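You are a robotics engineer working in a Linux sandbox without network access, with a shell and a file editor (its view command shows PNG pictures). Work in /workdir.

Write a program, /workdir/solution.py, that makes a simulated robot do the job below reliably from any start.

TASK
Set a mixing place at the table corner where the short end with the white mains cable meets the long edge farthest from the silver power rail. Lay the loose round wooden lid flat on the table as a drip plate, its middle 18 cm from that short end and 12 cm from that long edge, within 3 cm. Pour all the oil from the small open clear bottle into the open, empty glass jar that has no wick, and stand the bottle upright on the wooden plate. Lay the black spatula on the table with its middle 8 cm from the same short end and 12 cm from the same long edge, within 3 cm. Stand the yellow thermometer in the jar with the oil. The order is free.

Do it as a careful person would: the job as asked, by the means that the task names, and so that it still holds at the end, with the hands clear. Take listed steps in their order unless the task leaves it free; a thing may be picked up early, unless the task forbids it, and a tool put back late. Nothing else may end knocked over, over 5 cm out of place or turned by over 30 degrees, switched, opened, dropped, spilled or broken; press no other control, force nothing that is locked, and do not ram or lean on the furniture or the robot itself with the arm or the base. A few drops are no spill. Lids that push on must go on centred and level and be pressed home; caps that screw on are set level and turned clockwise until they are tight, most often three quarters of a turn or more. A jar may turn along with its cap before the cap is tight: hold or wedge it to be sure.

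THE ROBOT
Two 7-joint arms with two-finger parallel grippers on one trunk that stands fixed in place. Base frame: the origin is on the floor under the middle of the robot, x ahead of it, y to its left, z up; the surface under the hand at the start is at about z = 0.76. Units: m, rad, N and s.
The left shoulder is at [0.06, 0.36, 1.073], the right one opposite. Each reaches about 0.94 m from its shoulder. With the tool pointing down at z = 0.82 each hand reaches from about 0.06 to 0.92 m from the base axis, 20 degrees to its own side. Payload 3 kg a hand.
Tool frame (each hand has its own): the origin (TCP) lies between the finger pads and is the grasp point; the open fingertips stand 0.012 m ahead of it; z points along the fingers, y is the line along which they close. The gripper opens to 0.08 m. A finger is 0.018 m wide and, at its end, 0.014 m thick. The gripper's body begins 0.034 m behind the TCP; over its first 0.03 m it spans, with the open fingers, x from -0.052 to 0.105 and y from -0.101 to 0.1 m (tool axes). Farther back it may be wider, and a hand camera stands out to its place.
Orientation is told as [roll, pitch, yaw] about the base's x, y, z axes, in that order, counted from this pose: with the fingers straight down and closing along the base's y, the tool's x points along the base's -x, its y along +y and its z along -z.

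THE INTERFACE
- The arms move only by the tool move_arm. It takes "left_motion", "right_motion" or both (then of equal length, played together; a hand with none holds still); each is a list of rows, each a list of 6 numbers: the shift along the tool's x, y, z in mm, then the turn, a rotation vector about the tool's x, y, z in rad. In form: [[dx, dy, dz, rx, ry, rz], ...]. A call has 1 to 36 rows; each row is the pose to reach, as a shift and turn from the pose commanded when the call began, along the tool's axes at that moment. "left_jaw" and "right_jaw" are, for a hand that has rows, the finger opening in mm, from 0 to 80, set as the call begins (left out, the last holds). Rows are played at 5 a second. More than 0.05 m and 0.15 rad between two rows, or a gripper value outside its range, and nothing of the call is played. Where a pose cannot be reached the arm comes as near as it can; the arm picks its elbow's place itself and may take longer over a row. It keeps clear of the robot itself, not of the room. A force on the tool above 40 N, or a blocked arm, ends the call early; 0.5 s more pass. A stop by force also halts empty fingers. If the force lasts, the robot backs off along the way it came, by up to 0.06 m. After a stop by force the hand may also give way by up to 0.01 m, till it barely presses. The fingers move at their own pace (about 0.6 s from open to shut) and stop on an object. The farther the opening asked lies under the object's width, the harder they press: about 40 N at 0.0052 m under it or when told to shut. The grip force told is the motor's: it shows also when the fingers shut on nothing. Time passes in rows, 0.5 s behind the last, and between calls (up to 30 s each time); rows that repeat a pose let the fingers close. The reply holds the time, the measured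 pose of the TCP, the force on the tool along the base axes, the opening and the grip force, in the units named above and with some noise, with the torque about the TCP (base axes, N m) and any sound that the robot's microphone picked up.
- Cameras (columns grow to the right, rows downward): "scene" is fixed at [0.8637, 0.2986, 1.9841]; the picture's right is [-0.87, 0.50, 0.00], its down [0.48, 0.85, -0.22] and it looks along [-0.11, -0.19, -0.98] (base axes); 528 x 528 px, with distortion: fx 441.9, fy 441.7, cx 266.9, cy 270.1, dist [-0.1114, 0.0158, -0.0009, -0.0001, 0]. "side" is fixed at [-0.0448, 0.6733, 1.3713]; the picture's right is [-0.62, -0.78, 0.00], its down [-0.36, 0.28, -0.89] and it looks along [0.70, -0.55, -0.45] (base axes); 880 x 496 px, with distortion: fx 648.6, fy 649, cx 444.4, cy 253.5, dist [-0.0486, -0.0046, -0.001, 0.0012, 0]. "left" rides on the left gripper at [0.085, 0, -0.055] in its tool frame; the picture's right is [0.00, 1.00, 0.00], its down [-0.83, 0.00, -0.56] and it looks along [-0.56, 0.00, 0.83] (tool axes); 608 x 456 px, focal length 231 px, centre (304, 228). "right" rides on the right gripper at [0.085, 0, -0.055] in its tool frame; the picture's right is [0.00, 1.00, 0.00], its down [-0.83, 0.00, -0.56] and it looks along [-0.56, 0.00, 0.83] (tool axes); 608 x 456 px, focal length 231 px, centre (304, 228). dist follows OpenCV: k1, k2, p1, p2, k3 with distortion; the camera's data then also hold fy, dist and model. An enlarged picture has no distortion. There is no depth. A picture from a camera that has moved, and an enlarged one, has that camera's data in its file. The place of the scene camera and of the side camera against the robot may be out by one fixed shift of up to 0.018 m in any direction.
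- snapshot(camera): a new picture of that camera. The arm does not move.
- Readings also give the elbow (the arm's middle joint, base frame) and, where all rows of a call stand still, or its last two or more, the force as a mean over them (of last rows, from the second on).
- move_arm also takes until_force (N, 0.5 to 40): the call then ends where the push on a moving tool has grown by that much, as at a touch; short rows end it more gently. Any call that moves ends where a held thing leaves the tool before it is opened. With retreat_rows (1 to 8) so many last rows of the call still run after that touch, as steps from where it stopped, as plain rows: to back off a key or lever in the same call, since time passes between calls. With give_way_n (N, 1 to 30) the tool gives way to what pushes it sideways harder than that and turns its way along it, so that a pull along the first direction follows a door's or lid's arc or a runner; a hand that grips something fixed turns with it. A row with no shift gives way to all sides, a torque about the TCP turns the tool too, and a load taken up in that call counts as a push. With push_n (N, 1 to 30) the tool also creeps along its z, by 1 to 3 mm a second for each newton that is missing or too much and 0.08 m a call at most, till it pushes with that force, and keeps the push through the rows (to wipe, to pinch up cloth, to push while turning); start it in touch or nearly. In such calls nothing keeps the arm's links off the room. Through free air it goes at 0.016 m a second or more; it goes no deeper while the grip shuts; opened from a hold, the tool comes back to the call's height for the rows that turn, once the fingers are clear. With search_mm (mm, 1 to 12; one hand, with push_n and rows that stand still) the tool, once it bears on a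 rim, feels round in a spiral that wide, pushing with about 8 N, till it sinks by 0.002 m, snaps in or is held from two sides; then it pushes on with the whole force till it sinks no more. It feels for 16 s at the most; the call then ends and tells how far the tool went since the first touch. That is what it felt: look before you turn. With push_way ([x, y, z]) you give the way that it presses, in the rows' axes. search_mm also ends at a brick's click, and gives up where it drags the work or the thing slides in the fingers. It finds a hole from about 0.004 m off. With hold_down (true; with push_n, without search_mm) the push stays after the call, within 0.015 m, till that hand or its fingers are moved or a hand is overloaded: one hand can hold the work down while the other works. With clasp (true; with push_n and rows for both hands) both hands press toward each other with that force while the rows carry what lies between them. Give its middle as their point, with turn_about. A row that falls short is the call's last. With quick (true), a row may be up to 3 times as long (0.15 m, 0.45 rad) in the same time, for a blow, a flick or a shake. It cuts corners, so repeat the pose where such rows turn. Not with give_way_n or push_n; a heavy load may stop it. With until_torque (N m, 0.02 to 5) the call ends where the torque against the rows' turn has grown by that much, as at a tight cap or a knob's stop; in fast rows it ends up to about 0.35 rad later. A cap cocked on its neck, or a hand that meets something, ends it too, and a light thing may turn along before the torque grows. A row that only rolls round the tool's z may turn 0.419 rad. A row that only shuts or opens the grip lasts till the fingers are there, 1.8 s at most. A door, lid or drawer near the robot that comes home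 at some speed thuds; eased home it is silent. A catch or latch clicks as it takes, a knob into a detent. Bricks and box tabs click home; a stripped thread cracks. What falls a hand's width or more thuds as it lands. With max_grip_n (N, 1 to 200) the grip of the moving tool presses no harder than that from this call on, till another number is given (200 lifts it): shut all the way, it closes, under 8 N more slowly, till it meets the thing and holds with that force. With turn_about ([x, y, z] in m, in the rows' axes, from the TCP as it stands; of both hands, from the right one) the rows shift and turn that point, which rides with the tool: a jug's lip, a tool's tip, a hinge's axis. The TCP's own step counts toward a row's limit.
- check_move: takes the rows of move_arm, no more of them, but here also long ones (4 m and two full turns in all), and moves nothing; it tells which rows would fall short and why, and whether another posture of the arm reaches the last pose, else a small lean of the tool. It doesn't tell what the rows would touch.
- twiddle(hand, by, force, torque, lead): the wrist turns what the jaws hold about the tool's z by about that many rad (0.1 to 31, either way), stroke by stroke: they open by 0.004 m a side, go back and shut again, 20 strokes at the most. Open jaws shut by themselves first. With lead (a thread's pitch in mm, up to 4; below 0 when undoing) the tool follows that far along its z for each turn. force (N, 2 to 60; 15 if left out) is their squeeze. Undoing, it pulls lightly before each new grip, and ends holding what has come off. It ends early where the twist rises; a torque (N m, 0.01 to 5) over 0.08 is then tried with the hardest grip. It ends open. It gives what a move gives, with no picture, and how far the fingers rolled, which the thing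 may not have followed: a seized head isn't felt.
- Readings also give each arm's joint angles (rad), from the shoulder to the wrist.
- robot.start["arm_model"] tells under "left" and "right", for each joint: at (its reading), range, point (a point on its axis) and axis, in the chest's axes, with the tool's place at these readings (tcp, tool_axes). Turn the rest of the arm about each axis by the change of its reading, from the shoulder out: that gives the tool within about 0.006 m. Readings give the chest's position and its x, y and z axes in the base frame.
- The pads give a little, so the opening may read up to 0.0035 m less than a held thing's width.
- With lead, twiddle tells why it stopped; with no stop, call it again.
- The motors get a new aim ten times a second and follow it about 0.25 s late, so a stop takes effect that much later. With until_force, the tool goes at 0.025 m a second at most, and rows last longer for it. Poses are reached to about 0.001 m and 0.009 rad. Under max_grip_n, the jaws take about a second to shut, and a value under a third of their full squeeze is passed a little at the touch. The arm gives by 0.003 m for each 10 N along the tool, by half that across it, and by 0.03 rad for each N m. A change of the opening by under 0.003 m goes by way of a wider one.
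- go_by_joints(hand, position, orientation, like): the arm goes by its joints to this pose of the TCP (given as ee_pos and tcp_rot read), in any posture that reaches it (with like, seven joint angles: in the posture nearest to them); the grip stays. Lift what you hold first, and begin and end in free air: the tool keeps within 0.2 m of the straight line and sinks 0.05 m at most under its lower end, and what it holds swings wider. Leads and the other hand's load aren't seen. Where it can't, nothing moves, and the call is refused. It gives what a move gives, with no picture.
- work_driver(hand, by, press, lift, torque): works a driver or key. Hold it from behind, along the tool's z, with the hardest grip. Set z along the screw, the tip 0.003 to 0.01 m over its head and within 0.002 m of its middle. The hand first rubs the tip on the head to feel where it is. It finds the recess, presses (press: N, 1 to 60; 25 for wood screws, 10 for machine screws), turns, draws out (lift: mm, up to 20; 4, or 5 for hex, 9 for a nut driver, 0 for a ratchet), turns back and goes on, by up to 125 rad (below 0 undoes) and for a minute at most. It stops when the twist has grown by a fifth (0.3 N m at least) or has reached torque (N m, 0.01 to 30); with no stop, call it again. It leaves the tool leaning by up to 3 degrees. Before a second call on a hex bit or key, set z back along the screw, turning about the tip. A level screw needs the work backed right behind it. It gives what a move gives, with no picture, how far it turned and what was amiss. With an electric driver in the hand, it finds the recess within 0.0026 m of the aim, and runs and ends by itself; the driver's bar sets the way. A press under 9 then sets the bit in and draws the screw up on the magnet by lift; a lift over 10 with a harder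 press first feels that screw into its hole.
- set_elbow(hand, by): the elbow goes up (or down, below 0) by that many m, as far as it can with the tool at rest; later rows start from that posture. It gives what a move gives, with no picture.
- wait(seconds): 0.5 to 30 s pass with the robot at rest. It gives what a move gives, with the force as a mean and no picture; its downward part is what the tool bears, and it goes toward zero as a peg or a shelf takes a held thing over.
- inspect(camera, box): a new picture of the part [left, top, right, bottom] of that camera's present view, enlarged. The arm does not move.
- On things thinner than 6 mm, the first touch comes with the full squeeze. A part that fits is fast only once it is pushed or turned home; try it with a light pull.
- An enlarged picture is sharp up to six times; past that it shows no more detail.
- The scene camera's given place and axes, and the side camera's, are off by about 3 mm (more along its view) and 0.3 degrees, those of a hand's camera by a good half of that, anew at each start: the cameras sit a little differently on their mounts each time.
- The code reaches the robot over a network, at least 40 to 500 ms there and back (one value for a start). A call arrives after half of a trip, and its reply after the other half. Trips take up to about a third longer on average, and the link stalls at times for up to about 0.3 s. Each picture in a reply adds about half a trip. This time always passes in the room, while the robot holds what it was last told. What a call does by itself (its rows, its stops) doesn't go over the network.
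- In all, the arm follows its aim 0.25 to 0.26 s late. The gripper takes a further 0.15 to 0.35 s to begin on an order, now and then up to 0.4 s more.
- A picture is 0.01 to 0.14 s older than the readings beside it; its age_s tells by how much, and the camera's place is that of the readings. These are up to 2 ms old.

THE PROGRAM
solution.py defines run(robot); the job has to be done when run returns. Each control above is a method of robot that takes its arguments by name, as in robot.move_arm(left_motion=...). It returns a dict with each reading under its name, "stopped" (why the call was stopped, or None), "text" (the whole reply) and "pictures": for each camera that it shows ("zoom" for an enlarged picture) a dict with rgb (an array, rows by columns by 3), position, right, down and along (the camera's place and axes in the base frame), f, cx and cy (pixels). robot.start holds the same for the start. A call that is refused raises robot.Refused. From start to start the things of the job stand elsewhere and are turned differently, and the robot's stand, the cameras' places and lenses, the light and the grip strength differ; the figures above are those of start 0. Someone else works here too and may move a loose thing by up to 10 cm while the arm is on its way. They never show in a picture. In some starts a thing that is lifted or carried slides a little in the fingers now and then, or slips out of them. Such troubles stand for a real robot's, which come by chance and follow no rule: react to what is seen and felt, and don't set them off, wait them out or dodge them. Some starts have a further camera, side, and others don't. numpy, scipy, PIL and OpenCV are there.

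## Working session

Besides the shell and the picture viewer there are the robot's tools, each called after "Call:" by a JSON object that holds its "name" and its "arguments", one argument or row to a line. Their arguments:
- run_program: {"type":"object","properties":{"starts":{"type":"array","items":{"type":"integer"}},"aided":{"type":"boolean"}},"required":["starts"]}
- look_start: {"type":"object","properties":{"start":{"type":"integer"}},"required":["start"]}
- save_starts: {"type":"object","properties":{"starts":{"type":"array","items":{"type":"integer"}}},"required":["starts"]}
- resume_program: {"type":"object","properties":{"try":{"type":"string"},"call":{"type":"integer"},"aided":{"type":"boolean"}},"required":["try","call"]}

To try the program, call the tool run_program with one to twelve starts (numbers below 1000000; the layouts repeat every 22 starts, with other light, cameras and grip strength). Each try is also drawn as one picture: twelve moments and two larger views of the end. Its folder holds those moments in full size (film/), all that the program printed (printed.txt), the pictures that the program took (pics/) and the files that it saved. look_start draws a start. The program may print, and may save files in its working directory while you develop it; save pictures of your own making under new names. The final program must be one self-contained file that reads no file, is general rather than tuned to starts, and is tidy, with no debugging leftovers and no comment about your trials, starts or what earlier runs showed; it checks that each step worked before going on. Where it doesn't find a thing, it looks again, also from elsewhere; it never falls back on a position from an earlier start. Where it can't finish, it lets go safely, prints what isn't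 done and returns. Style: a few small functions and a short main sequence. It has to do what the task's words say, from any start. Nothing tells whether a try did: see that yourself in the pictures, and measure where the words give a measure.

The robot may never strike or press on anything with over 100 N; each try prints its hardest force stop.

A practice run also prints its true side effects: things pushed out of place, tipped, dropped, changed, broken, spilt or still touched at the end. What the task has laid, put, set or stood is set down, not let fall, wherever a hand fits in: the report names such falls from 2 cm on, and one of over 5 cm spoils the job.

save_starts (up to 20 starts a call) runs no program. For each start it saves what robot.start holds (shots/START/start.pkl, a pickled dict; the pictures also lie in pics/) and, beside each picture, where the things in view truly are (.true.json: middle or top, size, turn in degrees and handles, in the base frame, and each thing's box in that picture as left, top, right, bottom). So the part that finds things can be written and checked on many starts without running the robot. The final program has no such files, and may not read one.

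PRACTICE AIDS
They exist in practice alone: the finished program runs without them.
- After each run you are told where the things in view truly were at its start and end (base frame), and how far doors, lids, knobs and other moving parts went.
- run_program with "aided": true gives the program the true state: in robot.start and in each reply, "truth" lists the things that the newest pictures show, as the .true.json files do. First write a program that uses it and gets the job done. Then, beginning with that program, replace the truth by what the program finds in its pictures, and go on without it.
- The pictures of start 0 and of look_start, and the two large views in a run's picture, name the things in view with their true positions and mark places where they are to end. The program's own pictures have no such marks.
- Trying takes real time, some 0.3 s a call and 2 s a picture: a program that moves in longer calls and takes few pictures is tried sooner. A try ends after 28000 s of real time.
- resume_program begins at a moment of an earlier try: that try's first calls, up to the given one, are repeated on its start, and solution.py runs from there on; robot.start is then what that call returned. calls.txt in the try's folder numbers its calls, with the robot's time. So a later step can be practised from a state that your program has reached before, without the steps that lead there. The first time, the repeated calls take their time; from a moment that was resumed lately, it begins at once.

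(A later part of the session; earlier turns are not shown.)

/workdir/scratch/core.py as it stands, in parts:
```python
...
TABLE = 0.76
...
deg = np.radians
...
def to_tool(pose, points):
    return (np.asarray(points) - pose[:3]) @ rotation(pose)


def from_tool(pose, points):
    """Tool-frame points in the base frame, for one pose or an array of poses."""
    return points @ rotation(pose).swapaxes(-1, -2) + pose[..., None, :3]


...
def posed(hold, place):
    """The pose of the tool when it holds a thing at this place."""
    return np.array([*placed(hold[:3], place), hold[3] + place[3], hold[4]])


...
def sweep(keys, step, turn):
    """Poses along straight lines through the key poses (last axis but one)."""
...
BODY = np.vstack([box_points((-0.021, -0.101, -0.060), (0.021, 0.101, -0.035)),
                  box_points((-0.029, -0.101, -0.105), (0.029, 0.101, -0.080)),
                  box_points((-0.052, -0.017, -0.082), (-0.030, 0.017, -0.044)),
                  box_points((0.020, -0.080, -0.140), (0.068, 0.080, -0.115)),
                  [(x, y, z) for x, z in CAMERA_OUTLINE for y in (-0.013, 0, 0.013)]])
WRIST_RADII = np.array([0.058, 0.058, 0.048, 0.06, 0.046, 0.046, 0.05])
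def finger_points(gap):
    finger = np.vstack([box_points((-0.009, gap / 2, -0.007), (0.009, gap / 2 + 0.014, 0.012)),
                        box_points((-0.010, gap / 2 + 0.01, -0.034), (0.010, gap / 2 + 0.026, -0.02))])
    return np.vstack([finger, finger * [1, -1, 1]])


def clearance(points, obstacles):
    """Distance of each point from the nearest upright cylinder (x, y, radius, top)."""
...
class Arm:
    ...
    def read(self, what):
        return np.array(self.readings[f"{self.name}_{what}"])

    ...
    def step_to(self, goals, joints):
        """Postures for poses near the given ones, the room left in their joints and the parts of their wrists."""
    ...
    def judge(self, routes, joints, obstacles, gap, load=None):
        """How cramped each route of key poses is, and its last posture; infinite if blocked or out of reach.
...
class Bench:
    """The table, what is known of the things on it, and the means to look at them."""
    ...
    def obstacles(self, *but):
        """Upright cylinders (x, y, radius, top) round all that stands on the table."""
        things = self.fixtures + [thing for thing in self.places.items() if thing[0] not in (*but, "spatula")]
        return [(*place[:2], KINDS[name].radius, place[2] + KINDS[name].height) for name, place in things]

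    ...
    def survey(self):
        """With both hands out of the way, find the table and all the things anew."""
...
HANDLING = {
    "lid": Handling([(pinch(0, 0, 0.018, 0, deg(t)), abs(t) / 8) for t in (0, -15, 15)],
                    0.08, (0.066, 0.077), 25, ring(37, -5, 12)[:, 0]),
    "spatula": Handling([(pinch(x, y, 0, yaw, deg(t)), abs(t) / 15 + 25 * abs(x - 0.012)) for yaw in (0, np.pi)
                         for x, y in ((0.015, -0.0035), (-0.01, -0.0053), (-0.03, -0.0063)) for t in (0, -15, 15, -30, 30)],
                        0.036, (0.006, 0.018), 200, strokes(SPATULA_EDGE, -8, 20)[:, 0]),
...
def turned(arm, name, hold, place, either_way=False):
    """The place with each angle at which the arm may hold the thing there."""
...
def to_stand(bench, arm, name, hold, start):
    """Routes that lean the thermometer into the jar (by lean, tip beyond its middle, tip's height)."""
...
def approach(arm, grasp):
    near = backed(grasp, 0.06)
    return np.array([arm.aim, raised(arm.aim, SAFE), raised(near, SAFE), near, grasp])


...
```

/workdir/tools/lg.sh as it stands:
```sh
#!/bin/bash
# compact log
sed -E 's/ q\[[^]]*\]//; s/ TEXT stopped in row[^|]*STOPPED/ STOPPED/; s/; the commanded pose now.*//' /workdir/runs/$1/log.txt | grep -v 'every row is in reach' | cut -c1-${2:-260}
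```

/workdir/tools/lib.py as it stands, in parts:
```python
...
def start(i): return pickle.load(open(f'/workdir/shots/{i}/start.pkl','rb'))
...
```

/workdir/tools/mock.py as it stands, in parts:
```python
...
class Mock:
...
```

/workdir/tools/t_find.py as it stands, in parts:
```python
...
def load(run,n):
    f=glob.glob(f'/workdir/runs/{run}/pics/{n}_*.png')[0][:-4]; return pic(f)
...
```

```bash
cd /workdir && tools/lg.sh 013_start0 230
```

```text
0 t=0.0 start 
      TRUTH wooden lid [0.643, -0.163, 0.771] y-135.0 t0; oil bottle [0.746, 0.004, 0.805] y-43.0 t0; candle jar [0.47, 0.146, 0.8] y145.0 t0; spatula [0.62, 0.166, 0.765] y-45.0 t4; thermometer [0.701, 0.26, 0.775] y-135.0 t90
1 t=3.9 move_arm left_jaw=80.0 left[13] p[0.4193, 0.5011, 1.1201] r[0.0, -0.351, -1.224] F[-0.6, 0.0, 0.9] gap 0.0799 g0.0
2 t=7.2 move_arm right_jaw=80.0 right[13] p[0.4196, -0.5002, 1.1205] r[0.0, -0.349, 1.223] F[-1.1, -0.6, 0.9] gap 0.0799 g0.0
3 t=None snapshot camera=scene TEXT taken
4 t=None inspect camera=scene box=[133, 83, 465, 403]
   FIND lid d=1.29 reach=0.45 fits 1.05 err right 3.9 xy -3.4,1.9 0.1s
   FIND jar d=1.29 reach=0.45 fits 0.93/0.50/0.50 err right 3.3 xy -1.1,4.6 0.7s
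   FIND bottle d=1.29 reach=0.45 fits 0.73/0.53/0.50 err right 0.9 xy -1.6,-1.1 0.6s
   FIND spatula d=1.29 reach=0.45 fits 0.97/0.63/0.61 err right 0.2 xy 1.0,2.0 a -0.7 4.2s
   FIND thermometer d=1.29 reach=0.45 fits 0.84 err right 0.5 xy 0.3,1.5 a 1.6 0.6s
   FIND melter d=1.29 reach=0.5 fits 0.97/0.83/0.48 at [ 0.843 -0.06   0.76   0.   ] 0.2s
   FIND closed jar d=1.29 reach=0.5 fits 1.03/1.02/0.83 at [ 0.653 -0.133  0.76   0.   ] 0.3s
   SURVEY undone ['lid', 'spatula', 'bottle', 'thermometer'] corner [ 0.224 -0.038  0.76 ] fixtures [('melter', [0.843, -0.06]), ('melter', [0.927, 0.147]), ('closed jar', [0.844, 0.074]), ('closed jar', [1.109, 0.081])] shifts {'
   GRASP lid right [0.    0.    0.018 0.    0.   ] angle 1.12 15s
6 t=23.3 move_arm right_jaw=80.0 right[14] p[0.6397, -0.1607, 1.03] r[0.0, 0.0, 1.114] F[-0.1, -0.3, 0.5] gap 0.0799 g0.1
7 t=None inspect camera=right box=[175, 0, 432, 245]
   FIND lid d=0.34 reach=0.125 fits 1.09 err right 0.6 xy -0.9,-0.4 0.1s
8 t=26.6 move_arm  right[9] p[0.6413, -0.163, 0.8381] r[0.0, 0.0, 1.114] F[-0.1, 0.4, -0.1] gap 0.0799 g0.1
9 t=None inspect camera=right box=[183, 105, 421, 308]
   FIND lid d=0.16 reach=0.035 fits 1.03 err right 0.4 xy -0.1,0.6 0.3s
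10 t=29.5 move_arm  right[7] p[0.6424, -0.1621, 0.8132] r[0.0, 0.0, 1.114] F[-0.1, -0.3, 0.1] gap 0.0799 g0.1
11 t=33.0 move_arm until_force=3 right[13] p[0.6426, -0.1626, 0.7779] r[0.0, 0.0, 1.114] F[-0.2, -0.7, -0.1] gap 0.0799 g0.1
12 t=35.7 move_arm right_jaw=0 max_grip_n=25 right[7] p[0.6426, -0.1626, 0.778] r[0.0, 0.0, 1.114] F[-0.1, -0.4, 0.8] gap 0.0723 g23.3
13 t=None inspect camera=scene box=[304, 189, 424, 307]
   FIND jar d=1.30 reach=0.125 fits 0.96/0.31/0.30 err right 2.3 xy -0.4,3.9 0.3s
14 t=None inspect camera=scene box=[194, 193, 306, 306]
   FIND bottle d=1.27 reach=0.125 fits 0.92/0.31/0.26 err right 1.5 xy -1.9,-0.4 0.2s
   CARRY to_rest z 0.808 mid [ 0.54 -0.08] to [0.436 0.003 0.796 1.029 0.   ] 5s
16 t=42.3 move_arm  right[18] p[0.4361, 0.0025, 0.7962] r[-0.002, 0.0, 1.033] F[-0.4, 0.2, 0.0] gap 0.0723 g23.4
      TRUTH wooden lid [0.436, 0.003, 0.789] y-140.0 t0
17 t=43.5 move_arm  right[2] p[0.4361, 0.0025, 0.7963] r[-0.002, 0.0, 1.033] F[0.2, -0.9, 0.2] gap 0.0723 g23.7
18 t=47.6 move_arm until_force=3 right[16] p[0.4363, 0.003, 0.7758] r[-0.002, 0.0, 1.033] F[-0.6, 0.3, 0.6] gap 0.0723 g23.4 STOPPED stopped in row 16 (right hand): the force on the tool changed by as much as was asked
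      TRUTH wooden lid [0.437, 0.004, 0.769] y-140.0 t0
19 t=50.2 move_arm right_jaw=80.0 max_grip_n=200 right[7] p[0.4362, 0.003, 0.7757] r[-0.002, 0.0, 1.033] F[0.0, -0.4, 0.3] gap 0.08 g0.1
20 t=52.9 move_arm  right[9] p[0.4364, 0.003, 0.7957] r[-0.002, 0.0, 1.033] F[-0.4, 0.0, -0.7] gap 0.08 g0.2
21 t=56.5 move_arm  right[14] p[0.4361, 0.0029, 1.0306] r[-0.002, 0.0, 1.033] F[-0.3, -0.1, 0.3] gap 0.08 g0.1
22 t=60.9 move_arm right_jaw=80.0 right[17] p[0.4195, -0.5003, 1.1199] r[0.003, -0.345, 1.22] F[0.5, -0.3, 0.1] gap 0.08 g0.1
23 t=None inspect camera=scene box=[133, 83, 465, 403]
   FIND lid d=1.29 reach=0.45 fits 1.17 err right 3.0 xy -1.1,4.1 0.1s
   FIND jar d=1.29 reach=0.45 fits 0.93/0.50/0.48 err right 3.2 xy -2.1,2.6 0.7s
   FIND bottle d=1.29 reach=0.45 fits 0.73/0.52/0.51 err right 0.9 xy -1.6,-1.1 0.5s
   FIND spatula d=1.29 reach=0.45 fits 0.98/0.62/0.61 err right 0.5 xy 0.8,2.3 a -0.7 4.9s
   FIND thermometer d=1.29 reach=0.45 fits 0.84 err right 0.6 xy 0.3,1.7 a 1.6 0.6s
   FIND melter d=1.29 reach=0.5 fits 0.97/0.83 at [ 0.843 -0.06   0.76   0.   ] 0.2s
   FIND closed jar d=1.29 reach=0.5 fits 1.19/1.02/0.82 at [0.462 0.027 0.76  0.   ] 0.2s
   SURVEY undone ['spatula', 'bottle', 'thermometer'] corner [ 0.224 -0.038  0.76 ] fixtures [('melter', [0.843, -0.06]), ('melter', [0.927, 0.147]), ('closed jar', [0.844, 0.074]), ('closed jar', [1.109, 0.081])] shifts {'left': 
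   GRASP spatula left [ 0.015 -0.004  0.016  0.     0.   ] angle -0.80 9s
25 t=73.9 move_arm left_jaw=36.0 left[14] p[0.6279, 0.1544, 1.0305] r[0.0, -0.002, -0.796] F[0.0, 0.0, -0.3] gap 0.0359 g0.2
26 t=None inspect camera=left box=[112, 0, 501, 264]
   FIND spatula d=0.33 reach=0.125 fits 1.09/0.63 err right -0.0 xy -1.3,1.3 a 0.0 0.7s
27 t=77.8 move_arm  left[9] p[0.6268, 0.155, 0.8365] r[0.0, 0.0, -0.787] F[-0.4, -0.2, 0.3] gap 0.0359 g0.1
28 t=None inspect camera=left box=[27, 0, 592, 339]
   FIND spatula d=0.15 reach=0.035 fits 1.09 err right -0.3 xy -4.6,4.1 a -0.5 0.9s
29 t=81.4 move_arm  left[7] p[0.6229, 0.1572, 0.8115] r[-0.002, 0.0, -0.796] F[-0.1, 0.0, 0.1] gap 0.0359 g0.0
30 t=84.8 move_arm until_force=3 left[13] p[0.6236, 0.1574, 0.776] r[-0.002, 0.0, -0.796] F[-0.1, -0.2, -0.3] gap 0.0359 g0.0
31 t=87.6 move_arm left_jaw=0 max_grip_n=200 left[7] p[0.6236, 0.1574, 0.7761] r[-0.002, 0.0, -0.796] F[-0.1, -0.4, 0.2] gap 0.0102 g40.4
32 t=None inspect camera=scene box=[304, 188, 424, 306]
   FIND jar d=1.30 reach=0.125 fits 0.49/0.45/0.29 err right -89.0 xy 86.6,-27.9 0.3s
33 t=None inspect camera=scene box=[305, 226, 393, 314]
   FIND jar d=1.28 reach=0.014 fits 0.46 err right -88.9 xy 86.6,-27.6 0.1s
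34 t=None inspect camera=scene box=[299, 232, 387, 320]
   FIND jar d=1.27 reach=0.014 fits 0.43 err right -106.4 xy 109.6,-22.6 0.1s
35 t=None inspect camera=scene box=[327, 243, 415, 331]
   FIND jar d=1.28 reach=0.014 fits 0.28 err right -26.3 xy 55.1,43.4 0.1s
36 t=None inspect camera=scene box=[194, 193, 306, 306]
   FIND bottle d=1.27 reach=0.125 fits 0.92/0.30/0.26 err right 1.5 xy -1.9,-0.4 0.3s
37 t=None check_move  left hand would fall short: row 5, 6, 7, 8 (row 5: joint 7 at its end (1 is at the shoulder); short by 0.005 m and 0.367 rad; another posture of the arm reaches the last pose)
   CARRY to_rest z 0.886 mid [0.498 0.038] to [ 0.373 -0.081  0.794 -0.795  0.   ] 4s
39 t=98.4 move_arm  left[30] p[0.3728, -0.0809, 0.7933] r[-0.002, 0.0, -0.796] F[0.0, -0.3, 0.2] gap 0.0102 g40.5
      TRUTH spatula [0.37, -0.072, 0.783] y-48.0 t5
40 t=99.6 move_arm  left[2] p[0.3729, -0.0809, 0.7933] r[-0.002, 0.0, -0.796] F[-0.8, -0.3, 0.7] gap 0.0102 g39.5
41 t=103.0 move_arm until_force=3 left[13] p[0.3732, -0.0806, 0.7761] r[-0.002, 0.0, -0.796] F[0.6, -0.2, 0.0] gap 0.0102 g39.9
      TRUTH spatula [0.37, -0.072, 0.765] y-48.0 t5
42 t=105.7 move_arm left_jaw=36.0 max_grip_n=200 left[7] p[0.3732, -0.0805, 0.7761] r[-0.002, 0.0, -0.796] F[1.0, -0.9, 0.7] gap 0.0362 g0.2
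43 t=108.3 move_arm  left[9] p[0.3741, -0.0797, 0.7973] r[-0.002, 0.0, -0.796] F[-0.7, 0.0, -0.6] gap 0.0362 g0.1
44 t=112.0 move_arm  left[14] p[0.3736, -0.0807, 1.0307] r[-0.002, 0.0, -0.796] F[-0.1, -0.9, 0.5] gap 0.0362 g0.0
45 t=117.2 move_arm left_jaw=80.0 left[19] p[0.4196, 0.4997, 1.1209] r[-0.001, -0.35, -1.218] F[0.0, 0.0, 0.3] gap 0.08 g0.1
46 t=None inspect camera=scene box=[133, 83, 465, 403]
   FIND lid d=1.29 reach=0.45 fits 1.17 err right 3.0 xy -1.1,4.1 0.1s
   FIND jar d=1.29 reach=0.45 fits 0.93/0.50/0.48 err right 3.5 xy -1.4,4.6 0.6s
   FIND bottle d=1.29 reach=0.45 fits 0.73/0.52/0.50 err right 0.9 xy -1.6,-1.1 0.6s
   FIND spatula d=1.29 reach=0.45 fits 0.89/0.63/0.61 err right 3.6 xy -1.7,4.2 a -1.0 6.6s
   FIND thermometer d=1.29 reach=0.45 fits 0.86 err right 0.6 xy 0.3,1.7 a 1.6 0.7s
   FIND melter d=1.29 reach=0.5 fits 0.97/0.83 at [ 0.843 -0.06   0.76   0.   ] 0.3s
   FIND closed jar d=1.29 reach=0.5 fits 1.19/1.02/0.82 at [0.462 0.027 0.76  0.   ] 0.2s
   SURVEY undone ['bottle', 'thermometer'] corner [ 0.224 -0.038  0.76 ] fixtures [('melter', [0.843, -0.06]), ('melter', [0.927, 0.147]), ('closed jar', [0.844, 0.074]), ('closed jar', [1.109, 0.081])] shifts {'left': -0.0009, 'r
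   GRASP bottle left [0.002 0.    0.075 0.    1.082] angle -3.36 20s
48 t=138.1 move_arm left_jaw=70.0 left[24] p[0.6915, 0.0152, 1.0315] r[0.004, 1.082, 2.927] F[-1.1, 1.0, 0.6] gap 0.0701 g0.1
49 t=None inspect camera=left box=[177, 189, 430, 456]
   FIND bottle d=0.38 reach=0.125 fits 0.81/0.32/0.31 err right 0.1 xy 2.4,-0.6 0.3s
50 t=141.2 move_arm  left[8] p[0.6957, 0.0152, 0.8642] r[0.003, 1.082, 2.929] F[0.3, -0.4, -0.3] gap 0.0701 g0.1
51 t=None inspect camera=left box=[197, 147, 409, 344]
   FIND bottle d=0.21 reach=0.035 fits 0.85/0.27 err right -0.4 xy 0.1,0.4 0.6s
52 t=144.3 move_arm  left[6] p[0.7146, 0.0114, 0.8522] r[0.003, 1.081, 2.929] F[0.6, 1.2, 0.1] gap 0.0701 g0.1
53 t=147.7 move_arm until_force=3 left[13] p[0.7441, 0.0053, 0.8346] r[0.003, 1.082, 2.929] F[1.0, -0.5, 0.1] gap 0.0701 g0.0
54 t=150.6 move_arm left_jaw=0 max_grip_n=200 left[7] p[0.7441, 0.0051, 0.8348] r[0.001, 1.082, 2.927] F[0.3, -0.5, 1.2] gap 0.0383 g39.8
55 t=None inspect camera=scene box=[304, 189, 424, 307]
   FIND jar d=1.30 reach=0.125 fits 0.49/0.33/0.30 err right 2.3 xy -0.4,3.9 0.2s
56 t=None inspect camera=scene box=[337, 221, 425, 309]
   FIND jar d=1.30 reach=0.014 fits 0.51 err right 1.7 xy 0.1,3.6 0.1s
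57 t=None inspect camera=scene box=[328, 243, 416, 331]
   FIND jar d=1.28 reach=0.014 fits 0.34 err right -25.6 xy 55.9,46.1 0.1s
58 t=None inspect camera=scene box=[372, 207, 460, 295]
   FIND jar d=1.34 reach=0.014 fits 0.27 err right 105.4 xy -106.9,25.4 0.1s
   CARRY to_pour z 0.865 mid [0.576 0.043] to [ 0.407  0.082  0.868 -2.306  1.082] 2s
60 t=159.2 move_arm  left[22] p[0.407, 0.0829, 0.8677] r[0.009, 1.082, -2.298] F[1.0, 0.2, -1.9] gap 0.0383 g39.4
      TRUTH oil bottle [0.409, 0.084, 0.838] y17.0 t1
61 t=None inspect camera=left box=[26, 144, 573, 456]
   HOLD bottle fit 1.25 change mm [ 1.5  0.  -2.2] deg [ 0. -0.] now [0.0033 0.     0.0726 0.     1.0821]
62 t=None inspect camera=left box=[45, 62, 557, 456]
   FIND jar d=0.23 reach=0.125 fits 0.77/0.57 err right -0.2 xy 1.6,2.1 0.3s
   CARRY to_pour z 0.868 mid [0.408 0.08 ] to [ 0.409  0.079  0.866 -2.308  1.082] 3s
64 t=164.0 move_arm  left[5] p[0.4086, 0.0796, 0.8649] r[0.009, 1.08, -2.3] F[0.1, 0.4, -1.8] gap 0.0383 g39.7
      TRUTH oil bottle [0.41, 0.081, 0.836] y17.0 t1
65 t=167.7 move_arm  left[14] p[0.4445, 0.1182, 0.8756] r[0.005, 0.121, -2.306] F[-0.3, -0.5, -1.2] gap 0.0383 g39.7
      TRUTH oil bottle [0.429, 0.101, 0.857] y2.0 t55
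66 t=173.7 move_arm  left[26] p[0.4537, 0.1292, 0.8766] r[0.006, -0.484, -2.313] F[0.0, 0.7, -0.9] gap 0.0388 g39.3
      TRUTH oil bottle [0.434, 0.107, 0.874] y-42.0 t90
67 t=178.1 move_arm  left[18] p[0.4716, 0.1491, 0.8822] r[-0.007, -1.152, -2.299] F[0.4, -0.9, -0.9] gap 0.0388 g38.8
      TRUTH oil bottle [0.455, 0.131, 0.899] y-88.0 t128
68 t=188.9 wait seconds=10 F[0.3, -0.6, -2.0] [-0.4, -0.9, 0.7] T[-0.01, -0.02, -0.02] [-0.02, 0.01, 0.0]
69 t=195.8 move_arm  left[30] p[0.4091, 0.0796, 0.8651] r[0.007, 1.084, -2.306] F[0.4, 0.7, -1.0] gap 0.0385 g38.6
      TRUTH oil bottle [0.411, 0.081, 0.836] y17.0 t0
70 t=None inspect camera=left box=[26, 144, 574, 456]
   HOLD bottle fit 1.19 change mm [-0.7  0.  -0.8] deg [0. 0.] now [0.0025 0.     0.0718 0.     1.0821]
71 t=None inspect camera=scene box=[303, 189, 422, 307]
   FIND jar d=1.30 reach=0.125 fits 0.98/0.40/0.35 err right 1.7 xy 0.1,3.6 0.2s
72 t=None inspect camera=scene box=[288, 153, 399, 259]
   FIND lid d=1.34 reach=0.125 fits 1.01 err right 2.9 xy -1.4,3.4 0.2s
   CARRY to_rest z 0.866 mid [0.421 0.042] to [ 0.434  0.006  0.867 -2.325  1.082] 2s
74 t=201.2 move_arm  left[7] p[0.434, 0.0061, 0.8657] r[-0.007, 1.084, -2.33] F[0.3, 0.4, -1.3] gap 0.0385 g38.5
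      TRUTH oil bottle [0.436, 0.008, 0.836] y16.0 t0
75 t=None inspect camera=left box=[26, 144, 574, 456]
   HOLD bottle fit 1.13 change mm [2.3 0.2 0.4] deg [0. 0.] now [4.8000e-03 2.0000e-04 7.2200e-02 0.0000e+00 1.0821e+00]
76 t=None inspect camera=left box=[64, 168, 539, 456]
   FIND lid d=0.21 reach=0.125 fits 0.84/0.26/0.02 err right 0.3 xy -0.1,-0.6 0.1s
77 t=None inspect camera=scene box=[288, 153, 399, 258]
   FIND lid d=1.34 reach=0.125 fits 0.70/0.28/0.04 err right 1.5 xy 1.1,4.9 0.1s
78 t=None inspect camera=right box=[302, 201, 414, 277]
   FIND lid d=0.71 reach=0.125 fits 0.88/0.48 err right -0.6 xy -2.4,-8.4 0.1s
   CARRY to_rest z 0.867 mid [0.433 0.005] to [ 0.432  0.004  0.867 -2.325  1.082] 2s
80 t=206.7 move_arm  left[5] p[0.433, 0.0044, 0.8669] r[-0.005, 1.084, -2.33] F[0.3, 0.6, -0.3] gap 0.0385 g38.7
      TRUTH oil bottle [0.434, 0.006, 0.837] y16.0 t0
81 t=208.0 move_arm  left[2] p[0.433, 0.0044, 0.8669] r[-0.005, 1.084, -2.33] F[0.0, 0.1, -1.0] gap 0.0385 g38.8
82 t=211.2 move_arm until_force=3 left[20] p[0.4322, 0.0045, 0.8518] r[-0.007, 1.084, -2.33] F[0.2, 0.6, 0.4] gap 0.0385 g38.6 STOPPED stopped in row 12 (left hand): the force on the tool changed by as much as was asked
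      TRUTH oil bottle [0.434, 0.006, 0.822] y16.0 t0
83 t=213.9 move_arm left_jaw=70.0 max_grip_n=200 left[7] p[0.4322, 0.0045, 0.8518] r[-0.005, 1.084, -2.33] F[0.7, 0.1, 0.3] gap 0.0706 g0.0
84 t=216.6 move_arm  left[9] p[0.4191, -0.0087, 0.8618] r[0.012, 1.086, -2.321] F[0.3, -0.4, 0.3] gap 0.0706 g0.1
85 t=219.6 move_arm  left[11] p[0.3947, -0.0344, 1.0303] r[0.012, 1.086, -2.323] F[-1.1, -0.1, 0.2] gap 0.0706 g0.0
86 t=224.7 move_arm left_jaw=80.0 left[18] p[0.4191, 0.5004, 1.1175] r[0.002, -0.353, -1.223] F[-0.3, -0.8, 0.3] gap 0.08 g0.0
87 t=None inspect camera=scene box=[133, 83, 465, 403]
   FIND lid d=1.29 reach=0.45 fits 0.99 err right 3.3 xy -0.9,5.1 0.1s
   FIND jar d=1.29 reach=0.45 fits 0.91/0.49/0.49 err right 3.2 xy -2.1,2.6 0.6s
   FIND bottle d=1.29 reach=0.45 fits 0.58/0.49/0.45 err right 8.0 xy -9.9,-1.1 0.6s
88 t=None inspect camera=scene box=[327, 173, 415, 261]
   FIND bottle d=1.34 reach=0.014 fits 0.75 err right 8.8 xy -11.1,-1.9 0.1s
89 t=None inspect camera=scene box=[345, 220, 433, 308]
   FIND bottle d=1.30 reach=0.014 fits 0.36 err right 49.0 xy 23.9,140.6 0.1s
90 t=None inspect camera=scene box=[339, 229, 427, 317]
   FIND bottle d=1.29 reach=0.014 fits 0.40 err right 26.4 xy 54.6,148.9 0.1s
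91 t=None inspect camera=scene box=[320, 168, 408, 256]
   FIND bottle d=1.32 reach=0.045 fits 0.76/0.25/0.16 err right 0.0 xy -4.4,2.6 0.2s
   FIND spatula d=1.29 reach=0.45 fits 0.90/0.62/0.61 err right 3.7 xy -1.9,4.2 a -0.7 4.6s
92 t=None inspect camera=scene box=[321, 193, 416, 288]
93 t=None inspect camera=left box=[213, 175, 319, 289]
94 t=None inspect camera=right box=[322, 243, 423, 319]
   FIND thermometer d=1.29 reach=0.45 fits 0.86 err right 0.6 xy 0.3,1.7 a 1.6 0.6s
   FIND melter d=1.29 reach=0.5 fits 0.97/0.83 at [ 0.843 -0.06   0.76   0.   ] 0.2s
   FIND closed jar d=1.29 reach=0.5 fits 1.02/0.97/0.82 at [0.844 0.074 0.76  0.   ] 0.2s
   SURVEY undone ['thermometer'] corner [ 0.224 -0.038  0.76 ] fixtures [('melter', [0.843, -0.06]), ('melter', [0.927, 0.147]), ('closed jar', [0.844, 0.074]), ('closed jar', [1.109, 0.081])] shifts {'left': -0.0009, 'right': 0.0
   GRASP thermometer left [0.    0.    0.018 3.142 0.14 ] angle -3.90 6s
96 t=242.3 move_arm left_jaw=66.0 left[15] p[0.7552, 0.2069, 1.0303] r[-0.002, 0.136, -0.761] F[0.1, 0.8, 0.5] gap 0.0658 g0.0
97 t=None inspect camera=left box=[88, 0, 519, 316]
   FIND thermometer d=0.34 reach=0.125 fits 0.91 err right -0.5 xy -2.5,1.6 a 0.7 0.4s
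98 t=245.9 move_arm  left[9] p[0.752, 0.2059, 0.8375] r[-0.002, 0.136, -0.768] F[-1.0, 0.7, 0.4] gap 0.0658 g0.0
99 t=None inspect camera=left box=[0, 0, 608, 410]
   FIND thermometer d=0.16 reach=0.035 fits 0.96 err right 0.0 xy -1.4,1.4 a 1.6 0.9s
100 t=249.4 move_arm  left[6] p[0.7518, 0.2085, 0.8126] r[-0.004, 0.138, -0.761] F[0.8, 0.8, 1.2] gap 0.0658 g0.1
101 t=252.8 move_arm until_force=3 left[13] p[0.7488, 0.2124, 0.7785] r[-0.004, 0.138, -0.761] F[0.6, -0.1, -0.9] gap 0.0658 g0.0
102 t=255.5 move_arm left_jaw=0 max_grip_n=200 left[7] p[0.7488, 0.2124, 0.7785] r[-0.004, 0.138, -0.761] F[0.9, 0.3, -1.0] gap 0.0445 g40.5
103 t=None inspect camera=scene box=[304, 188, 424, 306]
   FIND jar d=1.30 reach=0.125 fits 1.00/0.43/0.33 err right 1.5 xy 0.4,3.6 0.2s
104 t=None inspect camera=scene box=[295, 141, 406, 252]
   FIND bottle d=1.32 reach=0.125 fits 0.71/0.29/0.27 err right 0.0 xy -4.4,2.6 0.2s
   TROUBLE no free way to carry the thermometer
105 t=None inspect camera=scene box=[303, 189, 423, 307]
   FIND jar d=1.30 reach=0.125 fits 1.00/0.43/0.33 err right 1.5 xy 0.4,3.6 0.2s
106 t=None inspect camera=scene box=[295, 141, 406, 252]
   FIND bottle d=1.32 reach=0.125 fits 0.71/0.27/0.25 err right 0.0 xy -4.4,2.6 0.3s
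   TROUBLE no free way to carry the thermometer
107 t=259.5 move_arm until_force=3 left[2] p[0.7488, 0.2124, 0.7785] r[-0.004, 0.138, -0.761] F[0.8, -0.2, 0.0] gap 0.0445 g39.8
108 t=262.1 move_arm left_jaw=80.0 max_grip_n=200 left[7] p[0.7487, 0.2123, 0.7787] r[-0.004, 0.138, -0.761] F[0.3, -0.4, -0.3] gap 0.0801 g0.1
109 t=264.6 move_arm  left[8] p[0.7512, 0.2108, 0.8] r[-0.004, 0.138, -0.761] F[0.3, -0.3, -0.3] gap 0.0801 g0.1
110 t=268.0 move_arm  left[13] p[0.7545, 0.2072, 1.0301] r[-0.004, 0.138, -0.761] F[-0.1, -0.4, 0.1] gap 0.0801 g0.1
111 t=271.9 move_arm left_jaw=80.0 left[15] p[0.4198, 0.502, 1.1181] r[-0.002, -0.353, -1.222] F[-0.1, 0.2, 0.6] gap 0.0801 g0.1
112 t=None inspect camera=scene box=[133, 83, 465, 403]
   FIND lid d=1.29 reach=0.45 fits 0.99 err right 3.3 xy -0.9,5.1 0.1s
   FIND jar d=1.29 reach=0.45 fits 0.91/0.49/0.49 err right 3.2 xy -2.1,2.6 0.5s
   FIND bottle d=1.29 reach=0.45 fits 0.58/0.49/0.46 err right 8.0 xy -9.9,-1.1 0.5s
113 t=None inspect camera=scene box=[327, 173, 415, 261]
   FIND bottle d=1.34 reach=0.014 fits 0.75 err right 8.8 xy -11.1,-1.9 0.1s
114 t=None inspect camera=scene box=[345, 220, 433, 308]
   FIND bottle d=1.30 reach=0.014 fits 0.36 err right 48.5 xy 24.1,139.9 0.1s
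115 t=None inspect camera=scene box=[339, 229, 427, 317]
   FIND bottle d=1.29 reach=0.014 fits 0.40 err right 34.0 xy 49.6,155.4 0.1s
116 t=None inspect camera=scene box=[320, 168, 408, 256]
   FIND bottle d=1.32 reach=0.045 fits 0.76/0.25/0.15 err right 0.0 xy -4.4,2.6 0.2s
   FIND spatula d=1.29 reach=0.45 fits 0.91/0.63/0.61 err right 3.7 xy -1.9,4.2 a -0.7 4.3s
117 t=None inspect camera=scene box=[321, 193, 416, 288]
118 t=None inspect camera=left box=[213, 175, 318, 289]
119 t=None inspect camera=right box=[322, 243, 423, 319]
   FIND thermometer d=1.29 reach=0.45 fits 0.85 err right 0.6 xy 0.3,1.7 a 1.6 0.5s
   FIND melter d=1.29 reach=0.5 fits 0.97/0.83 at [ 0.843 -0.06   0.76   0.   ] 0.2s
   FIND closed jar d=1.29 reach=0.5 fits 1.02/0.97/0.82 at [0.844 0.074 0.76  0.   ] 0.2s
   SURVEY undone ['thermometer'] corner [ 0.224 -0.038  0.76 ] fixtures [('melter', [0.843, -0.06]), ('melter', [0.927, 0.147]), ('closed jar', [0.844, 0.074]), ('closed jar', [1.109, 0.081])] shifts {'left': -0.0009, 'right': 0.0
   TROUBLE no free way to grasp the thermometer
120 t=None inspect camera=scene box=[133, 83, 465, 403]
   FIND lid d=1.29 reach=0.45 fits 0.99 err right 3.3 xy -0.9,5.1 0.1s
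   FIND jar d=1.29 reach=0.45 fits 0.91/0.50/0.50 err right 3.2 xy -2.1,2.6 0.5s
   FIND bottle d=1.29 reach=0.45 fits 0.58/0.50/0.45 err right 7.9 xy -9.9,-1.4 0.5s
121 t=None inspect camera=scene box=[327, 173, 415, 261]
   FIND bottle d=1.34 reach=0.014 fits 0.75 err right 8.8 xy -11.1,-1.9 0.1s
122 t=None inspect camera=scene box=[345, 220, 433, 308]
   FIND bottle d=1.30 reach=0.014 fits 0.36 err right 48.5 xy 24.1,139.9 0.1s
123 t=None inspect camera=scene box=[339, 229, 427, 317]
   FIND bottle d=1.29 reach=0.014 fits 0.40 err right 26.4 xy 54.6,148.9 0.1s
124 t=None inspect camera=scene box=[320, 168, 408, 256]
   FIND bottle d=1.32 reach=0.045 fits 0.76/0.25/0.17 err right 0.0 xy -4.4,2.6 0.1s
   FIND spatula d=1.29 reach=0.45 fits 0.91/0.62/0.61 err right 3.9 xy -1.9,4.5 a -0.7 4.1s
125 t=None inspect camera=scene box=[321, 193, 416, 288]
126 t=None inspect camera=left box=[213, 175, 318, 289]
127 t=None inspect camera=right box=[322, 243, 423, 319]
   FIND thermometer d=1.29 reach=0.45 fits 0.85 err right 0.6 xy 0.3,1.7 a 1.6 0.6s
   FIND melter d=1.29 reach=0.5 fits 0.97/0.83 at [ 0.843 -0.06   0.76   0.   ] 0.2s
   FIND closed jar d=1.29 reach=0.5 fits 1.02/0.97/0.82 at [0.844 0.074 0.76  0.   ] 0.2s
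   SURVEY undone ['thermometer'] corner [ 0.224 -0.038  0.76 ] fixtures [('melter', [0.843, -0.06]), ('melter', [0.927, 0.147]), ('closed jar', [0.844, 0.074]), ('closed jar', [1.109, 0.081])] shifts {'left': -0.0009, 'right': 0.0
   TROUBLE no free way to grasp the thermometer
128 t=None inspect camera=scene box=[133, 83, 465, 403]
   FIND lid d=1.29 reach=0.45 fits 0.99 err right 3.3 xy -0.9,5.1 0.2s
   FIND jar d=1.29 reach=0.45 fits 0.92/0.50/0.49 err right 1.9 xy -0.1,3.6 0.6s
   FIND bottle d=1.29 reach=0.45 fits 0.58/0.49/0.46 err right 8.0 xy -9.9,-1.1 0.6s
129 t=None inspect camera=scene box=[327, 173, 415, 261]
   FIND bottle d=1.34 reach=0.014 fits 0.75 err right 8.8 xy -11.1,-1.9 0.1s
130 t=None inspect camera=scene box=[345, 220, 433, 308]
   FIND bottle d=1.30 reach=0.014 fits 0.36 err right 48.5 xy 24.1,139.9 0.1s
131 t=None inspect camera=scene box=[339, 229, 427, 317]
   FIND bottle d=1.29 reach=0.014 fits 0.42 err right 25.9 xy 55.1,148.6 0.1s
132 t=None inspect camera=scene box=[320, 168, 408, 256]
   FIND bottle d=1.32 reach=0.045 fits 0.76/0.26/0.16 err right 0.0 xy -4.4,2.6 0.1s
   FIND spatula d=1.29 reach=0.45 fits 0.91/0.63/0.61 err right 3.9 xy -1.9,4.5 a -0.7 4.9s
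133 t=None inspect camera=scene box=[321, 193, 416, 289]
134 t=None inspect camera=left box=[214, 175, 319, 289]
135 t=None inspect camera=right box=[321, 243, 422, 319]
   FIND thermometer d=1.29 reach=0.45 fits 0.85 err right 0.6 xy 0.3,1.7 a 1.6 0.7s
   FIND melter d=1.29 reach=0.5 fits 0.97/0.83 at [ 0.843 -0.06   0.76   0.   ] 0.3s
   FIND closed jar d=1.29 reach=0.5 fits 1.02/0.97/0.82 at [0.844 0.074 0.76  0.   ] 0.2s
   SURVEY undone ['thermometer'] corner [ 0.224 -0.038  0.76 ] fixtures [('melter', [0.843, -0.06]), ('melter', [0.927, 0.147]), ('closed jar', [0.844, 0.074]), ('closed jar', [1.109, 0.081])] shifts {'left': -0.0009, 'right': 0.0
   TROUBLE no free way to grasp the thermometer
136 t=None inspect camera=scene box=[133, 83, 465, 403]
   FIND lid d=1.29 reach=0.45 fits 0.99 err right 3.3 xy -0.9,5.1 0.1s
   FIND jar d=1.29 reach=0.45 fits 0.91/0.50/0.50 err right 3.2 xy -2.1,2.6 0.6s
   FIND bottle d=1.29 reach=0.45 fits 0.58/0.50/0.45 err right 8.0 xy -9.9,-1.1 0.6s
137 t=None inspect camera=scene box=[327, 173, 415, 261]
   FIND bottle d=1.34 reach=0.014 fits 0.75 err right 8.8 xy -11.1,-1.9 0.1s
138 t=None inspect camera=scene box=[345, 220, 433, 308]
   FIND bottle d=1.30 reach=0.014 fits 0.35 err right 48.5 xy 24.1,139.9 0.1s
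139 t=None inspect camera=scene box=[339, 229, 427, 317]
   FIND bottle d=1.29 reach=0.014 fits 0.41 err right 25.9 xy 55.1,148.6 0.1s
140 t=None inspect camera=scene box=[320, 168, 408, 256]
   FIND bottle d=1.32 reach=0.045 fits 0.76/0.25/0.16 err right 0.0 xy -4.4,2.6 0.3s
   FIND spatula d=1.29 reach=0.45 fits 0.90/0.62/0.61 err right 3.9 xy -1.9,4.5 a -0.7 4.3s
141 t=None inspect camera=scene box=[321, 193, 416, 288]
142 t=None inspect camera=left box=[213, 175, 318, 289]
143 t=None inspect camera=right box=[322, 243, 423, 319]
   FIND thermometer d=1.29 reach=0.45 fits 0.85 err right 0.6 xy 0.3,1.7 a 1.6 0.6s
   FIND melter d=1.29 reach=0.5 fits 0.97/0.83 at [ 0.843 -0.06   0.76   0.   ] 0.2s
   FIND closed jar d=1.29 reach=0.5 fits 1.02/0.97/0.83 at [0.844 0.074 0.76  0.   ] 0.2s
   SURVEY undone ['thermometer'] corner [ 0.224 -0.038  0.76 ] fixtures [('melter', [0.843, -0.06]), ('melter', [0.927, 0.147]), ('closed jar', [0.844, 0.074]), ('closed jar', [1.109, 0.081])] shifts {'left': -0.0009, 'right': 0.0
```

View /workdir/runs/013_start0/film.png

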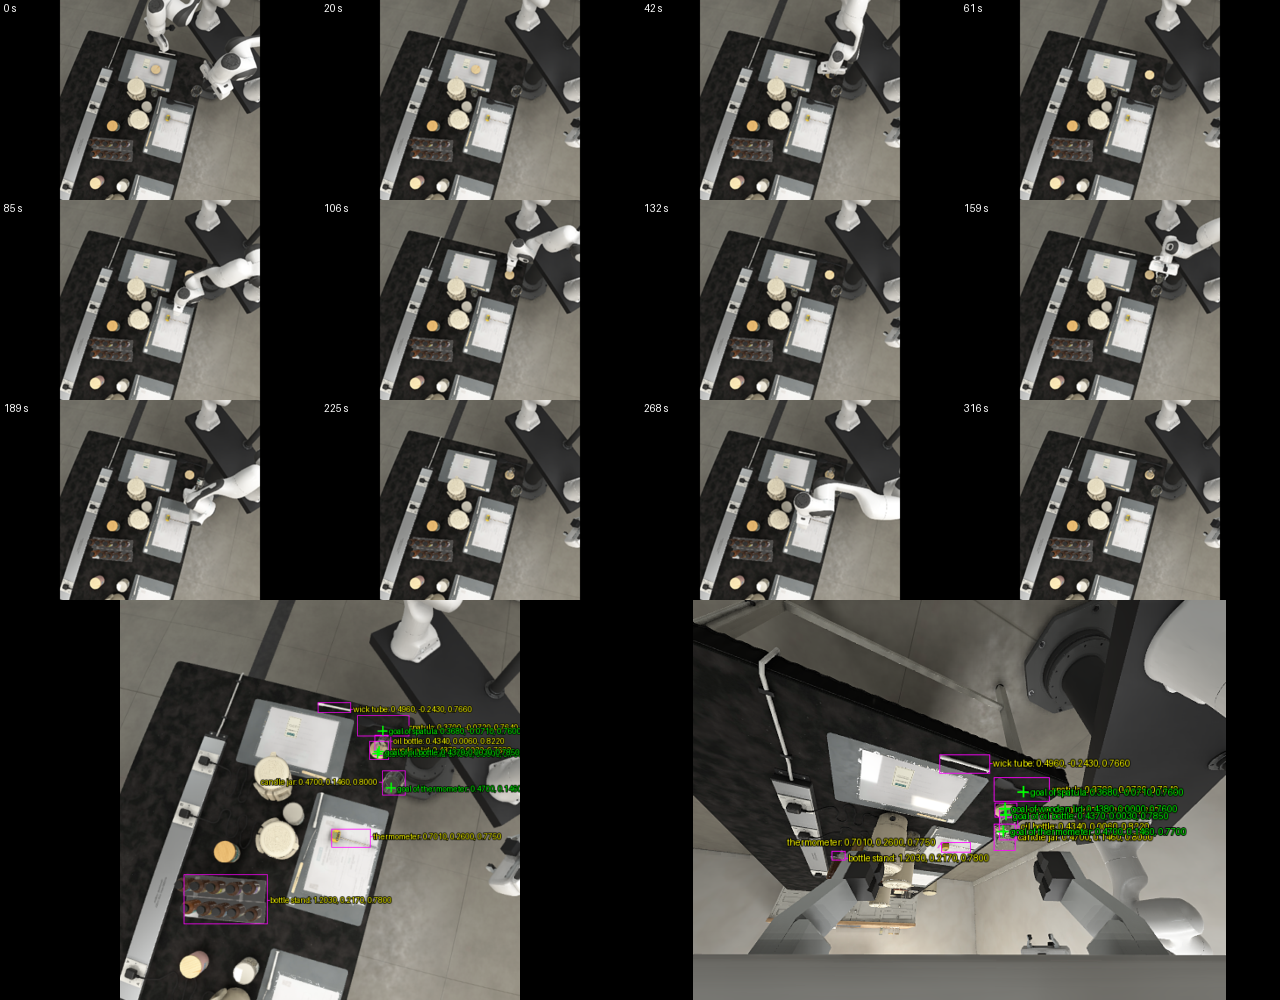

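```bash
cd /workdir && cat > tools/why.py <<'EOF'
import sys; sys.path.insert(0,'/workdir/tools'); sys.path.insert(0,'/workdir/scratch')
import core as S
from core import *
def why(self, routes, joints, obstacles, gap, load=None):
    paths = np.concatenate([routes[:, :1], sweep(routes, 0.045, 0.25)], 1)
    joints, alive = np.tile(joints, (len(paths), 1)), np.arange(len(paths))
    room, wrists = np.zeros(paths.shape[:2]), np.zeros((*paths.shape[:2], len(WRIST_RADII), 3))
    res={}
    for k in range(paths.shape[1]):
        if len(alive):
            joints[alive], room[alive, k], wrists[alive, k] = self.step_to(paths[alive, k], joints[alive])
            ok=room[alive, k] > np.minimum(0.06, room[alive, 0] - 0.02)
            for i in alive[~ok]:
                j=np.minimum(joints[i]-self.limits[:,0],self.limits[:,1]-joints[i]).argmin()
                res[i]=f'IK k{k}/{paths.shape[1]} room {room[i,k]:.2f} j{j+1} q4={joints[i,3]:.2f}'
            alive = alive[ok]
    loaded = 1 + sweep(routes[:, :5], 0.045, 0.25).shape[1]
    for i in alive:
        body = from_tool(paths[i], BODY)
        parts=dict(body=clearance(body, obstacles).min(1), bodytable=body[..., 2].min(1) - TABLE + 0.005, fingers=clearance(from_tool(paths[i], finger_points(gap)), obstacles).min(1) + 0.004,
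          wrist=(np.minimum(clearance(wrists[i], obstacles), wrists[i, ..., 2] - TABLE) - WRIST_RADII).min(1))
        if load is not None: parts['load']=clearance(from_tool(paths[i, :loaded], load), obstacles).min(1)
        n=min(parts,key=lambda n:parts[n].min())
        res[i]=f'{n} {1000*parts[n].min():.0f}mm k{parts[n].argmin()}/{paths.shape[1]} room {room[i].min():.2f}'
    return [res[i] for i in range(len(routes))]
EOF
cat > scratch/w1.py <<'EOF'
import sys; sys.path.insert(0,'/workdir/tools')
from plan_all import *
from why import why
m=Mock(S,0); b=Bench(m); b.survey()
b.places['lid']=np.array([0.437,0.003,.76,0]); b.places['bottle']=np.array([0.430,0.009,.777,0]); b.places['jar']=np.array([0.4704,0.1496,.76,0])
name='thermometer'
for arm in b.arms:
  for hold,pen in HANDLING[name].holds:
    for place in turned(arm,name,hold,b.places[name]):
        r=approach(arm,posed(hold,place))[None]
        c,e=arm.judge(r,arm.read('joint angles'),b.obstacles(name),.066)
        print(arm.name,np.round(hold[3:],2),f'{place[3]:.2f}',why(arm,r,arm.read('joint angles'),b.obstacles(name),.066))
        if np.isfinite(c[0]) and abs(hold[4]-deg(8))<.01:
            routes,pens=map(np.array,zip(*to_stand(b,arm,name,hold,r[0,-1])))
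            w=why(arm,routes,e[0],b.obstacles(name),.066,to_tool(hold,HANDLING[name].bulk))
            for k in range(0,len(routes),7): print('     ',f'{np.degrees(routes[k,-1,3]):.0f}',w[k],'|',w[k+5])
EOF
cd scratch && OMP_NUM_THREADS=1 python3 w1.py
```

```text
left [0. 0.] -3.93 ['IK k12/20 room -1.00 j7 q4=1.43']
left [0.   0.14] -3.93 ['IK k12/20 room -1.00 j7 q4=1.61']
left [0.   0.28] -3.93 ['IK k12/21 room 0.02 j7 q4=1.86']
left [0.   0.42] -3.93 ['IK k12/21 room -1.00 j7 q4=1.98']
left [ 0.   -0.14] -3.93 ['IK k12/20 room -1.00 j7 q4=1.20']
left [ 0.   -0.28] -3.93 ['IK k12/20 room 0.00 j7 q4=0.86']
left [3.14 0.  ] -3.93 ['bodytable 58mm k18/19 room 0.57']
left [3.14 0.14] -3.93 ['body 47mm k17/20 room 0.57']
      108 IK k16/31 room -1.00 j7 q4=2.33 | IK k16/31 room 0.03 j7 q4=2.31
      93 IK k17/31 room -1.00 j7 q4=2.36 | IK k17/31 room 0.00 j7 q4=2.34
      78 IK k17/31 room 0.03 j7 q4=2.40 | IK k18/31 room -1.00 j7 q4=2.38
      63 IK k18/31 room 0.01 j7 q4=2.43 | IK k19/31 room -1.00 j7 q4=2.42
      48 IK k19/31 room 0.00 j7 q4=2.47 | IK k19/31 room 0.04 j7 q4=2.47
      33 IK k19/31 room 0.05 j7 q4=2.50 | IK k20/31 room 0.01 j7 q4=2.52
      18 load 8mm k17/31 room 0.30 | IK k20/31 room 0.04 j7 q4=2.54
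      3 IK k25/31 room 0.02 j6 q4=2.73 | IK k20/31 room 0.00 j7 q4=2.50
      -12 IK k21/31 room -1.00 j6 q4=2.71 | IK k21/31 room -1.00 j6 q4=2.71
      -27 IK k20/31 room 0.05 j5 q4=2.32 | IK k20/31 room 0.03 j5 q4=2.31
      -42 load 19mm k18/31 room 0.23 | body 29mm k28/31 room 0.23
      -57 load 21mm k18/31 room 0.45 | body 29mm k28/31 room 0.45
      -72 load 24mm k18/31 room 0.43 | body 29mm k28/31 room 0.43
      -87 load 26mm k18/31 room 0.47 | body 29mm k28/31 room 0.47
      -102 load 27mm k19/31 room 0.54 | body 29mm k28/31 room 0.54
      -117 load 28mm k19/31 room 0.61 | body 29mm k28/31 room 0.61
      -132 load 28mm k19/31 room 0.66 | body 29mm k28/31 room 0.67
      -147 load 29mm k19/31 room 0.73 | body 29mm k28/31 room 0.73
      -162 body 29mm k28/31 room 0.79 | body 29mm k28/31 room 0.79
      -177 body 29mm k28/31 room 0.79 | body 29mm k28/31 room 0.79
      -192 body 29mm k28/31 room 0.68 | body 29mm k28/31 room 0.67
      -207 body 29mm k28/31 room 0.54 | body 29mm k28/31 room 0.53
      -222 body 29mm k28/31 room 0.38 | body 29mm k28/31 room 0.37
      -237 body 29mm k28/31 room 0.20 | body 29mm k28/31 room 0.19
      -252 IK k21/31 room 0.04 j7 q4=2.02 | IK k21/31 room 0.03 j7 q4=2.02
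left [3.14 0.28] -3.93 ['body 26mm k17/20 room 0.41']
left [3.14 0.42] -3.93 ['IK k12/20 room -1.00 j4 q4=0.25']
left [ 3.14 -0.14] -3.93 ['bodytable 55mm k18/19 room 0.57']
left [ 3.14 -0.28] -3.93 ['bodytable 41mm k18/19 room 0.57']
right [0. 0.] 2.36 ['IK k17/27 room -1.00 j4 q4=0.71']
right [0.   0.14] 2.36 ['IK k17/27 room -1.00 j4 q4=0.72']
right [0.   0.28] 2.36 ['IK k17/27 room -1.00 j4 q4=0.71']
right [0.   0.42] 2.36 ['IK k17/27 room -1.00 j4 q4=0.68']
right [ 0.   -0.14] 2.36 ['IK k17/27 room -1.00 j4 q4=0.69']
right [ 0.   -0.28] 2.36 ['IK k17/27 room -1.00 j4 q4=0.64']
right [3.14 0.  ] -3.93 ['IK k17/27 room -1.00 j4 q4=0.76']
right [3.14 0.14] -3.93 ['IK k16/27 room 0.02 j4 q4=0.47']
right [3.14 0.28] -3.93 ['IK k16/27 room -1.00 j4 q4=0.23']
right [3.14 0.42] -3.93 ['IK k16/27 room -1.00 j4 q4=0.62']
right [ 3.14 -0.14] -3.93 ['IK k17/27 room -1.00 j4 q4=0.18']
right [ 3.14 -0.28] -3.93 ['IK k17/27 room -1.00 j4 q4=0.45']
```

```bash
cd /workdir && grep -E '^(1|22|45|86|96|102|111) t' runs/013_start0/log.txt | sed -E 's/.* q\[/q[/' ; python3 -c "
import pickle; s=pickle.load(open('shots/0/start.pkl','rb')); print(s['arm_model']['left']['range'])"; ls runs/013_start0 | head -20; grep -n 'SURVEY' runs/013_start0/log.txt | sed -n 4p
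```

```text
q[0.25, -0.663, -0.665, 2.47, -0.042, 1.208, -1.517]
q[0.494, -0.813, -0.846, 2.461, -0.248, 1.241, -1.328]
q[0.567, -0.88, -0.894, 2.457, -0.316, 1.262, -1.262]
q[0.73, -1.063, -0.984, 2.447, -0.504, 1.337, -1.105]
q[2.815, -0.859, -2.201, 1.171, -0.696, 1.546, -0.232]
q[2.765, -1.211, -2.236, 1.318, -1.0, 1.216, -0.091]
q[0.885, -1.272, -1.026, 2.419, -0.681, 1.471, -0.942]
[[-2.86234, 2.86234], [-1.72788, 1.72788], [-2.86234, 2.86234], [0.10472, 3.03687], [-2.86234, 2.86234], [-0.57596, 3.12414], [-3.64774, 2.07694]]
calls.txt
film
film.png
k_004_find_bott.pkl
k_004_find_clos.pkl
k_004_find_jar.pkl
k_004_find_lid.pkl
k_004_find_melt.pkl
k_004_find_spat.pkl
k_004_find_ther.pkl
k_007_find_lid.pkl
k_009_find_lid.pkl
k_013_find_jar.pkl
k_014_find_bott.pkl
k_023_find_bott.pkl
k_023_find_clos.pkl
k_023_find_jar.pkl
k_023_find_lid.pkl
k_023_find_melt.pkl
k_023_find_spat.pkl
180:   SURVEY undone ['thermometer'] corner [ 0.224 -0.038  0.76 ] fixtures [('melter', [0.843, -0.06]), ('melter', [0.927, 0.147]), ('closed jar', [0.844, 0.074]), ('closed jar', [1.109, 0.081])] shifts {'left': -0.0009, 'right': 0.0002, 'scene': [0.004, 0.022, 0.0]}
```

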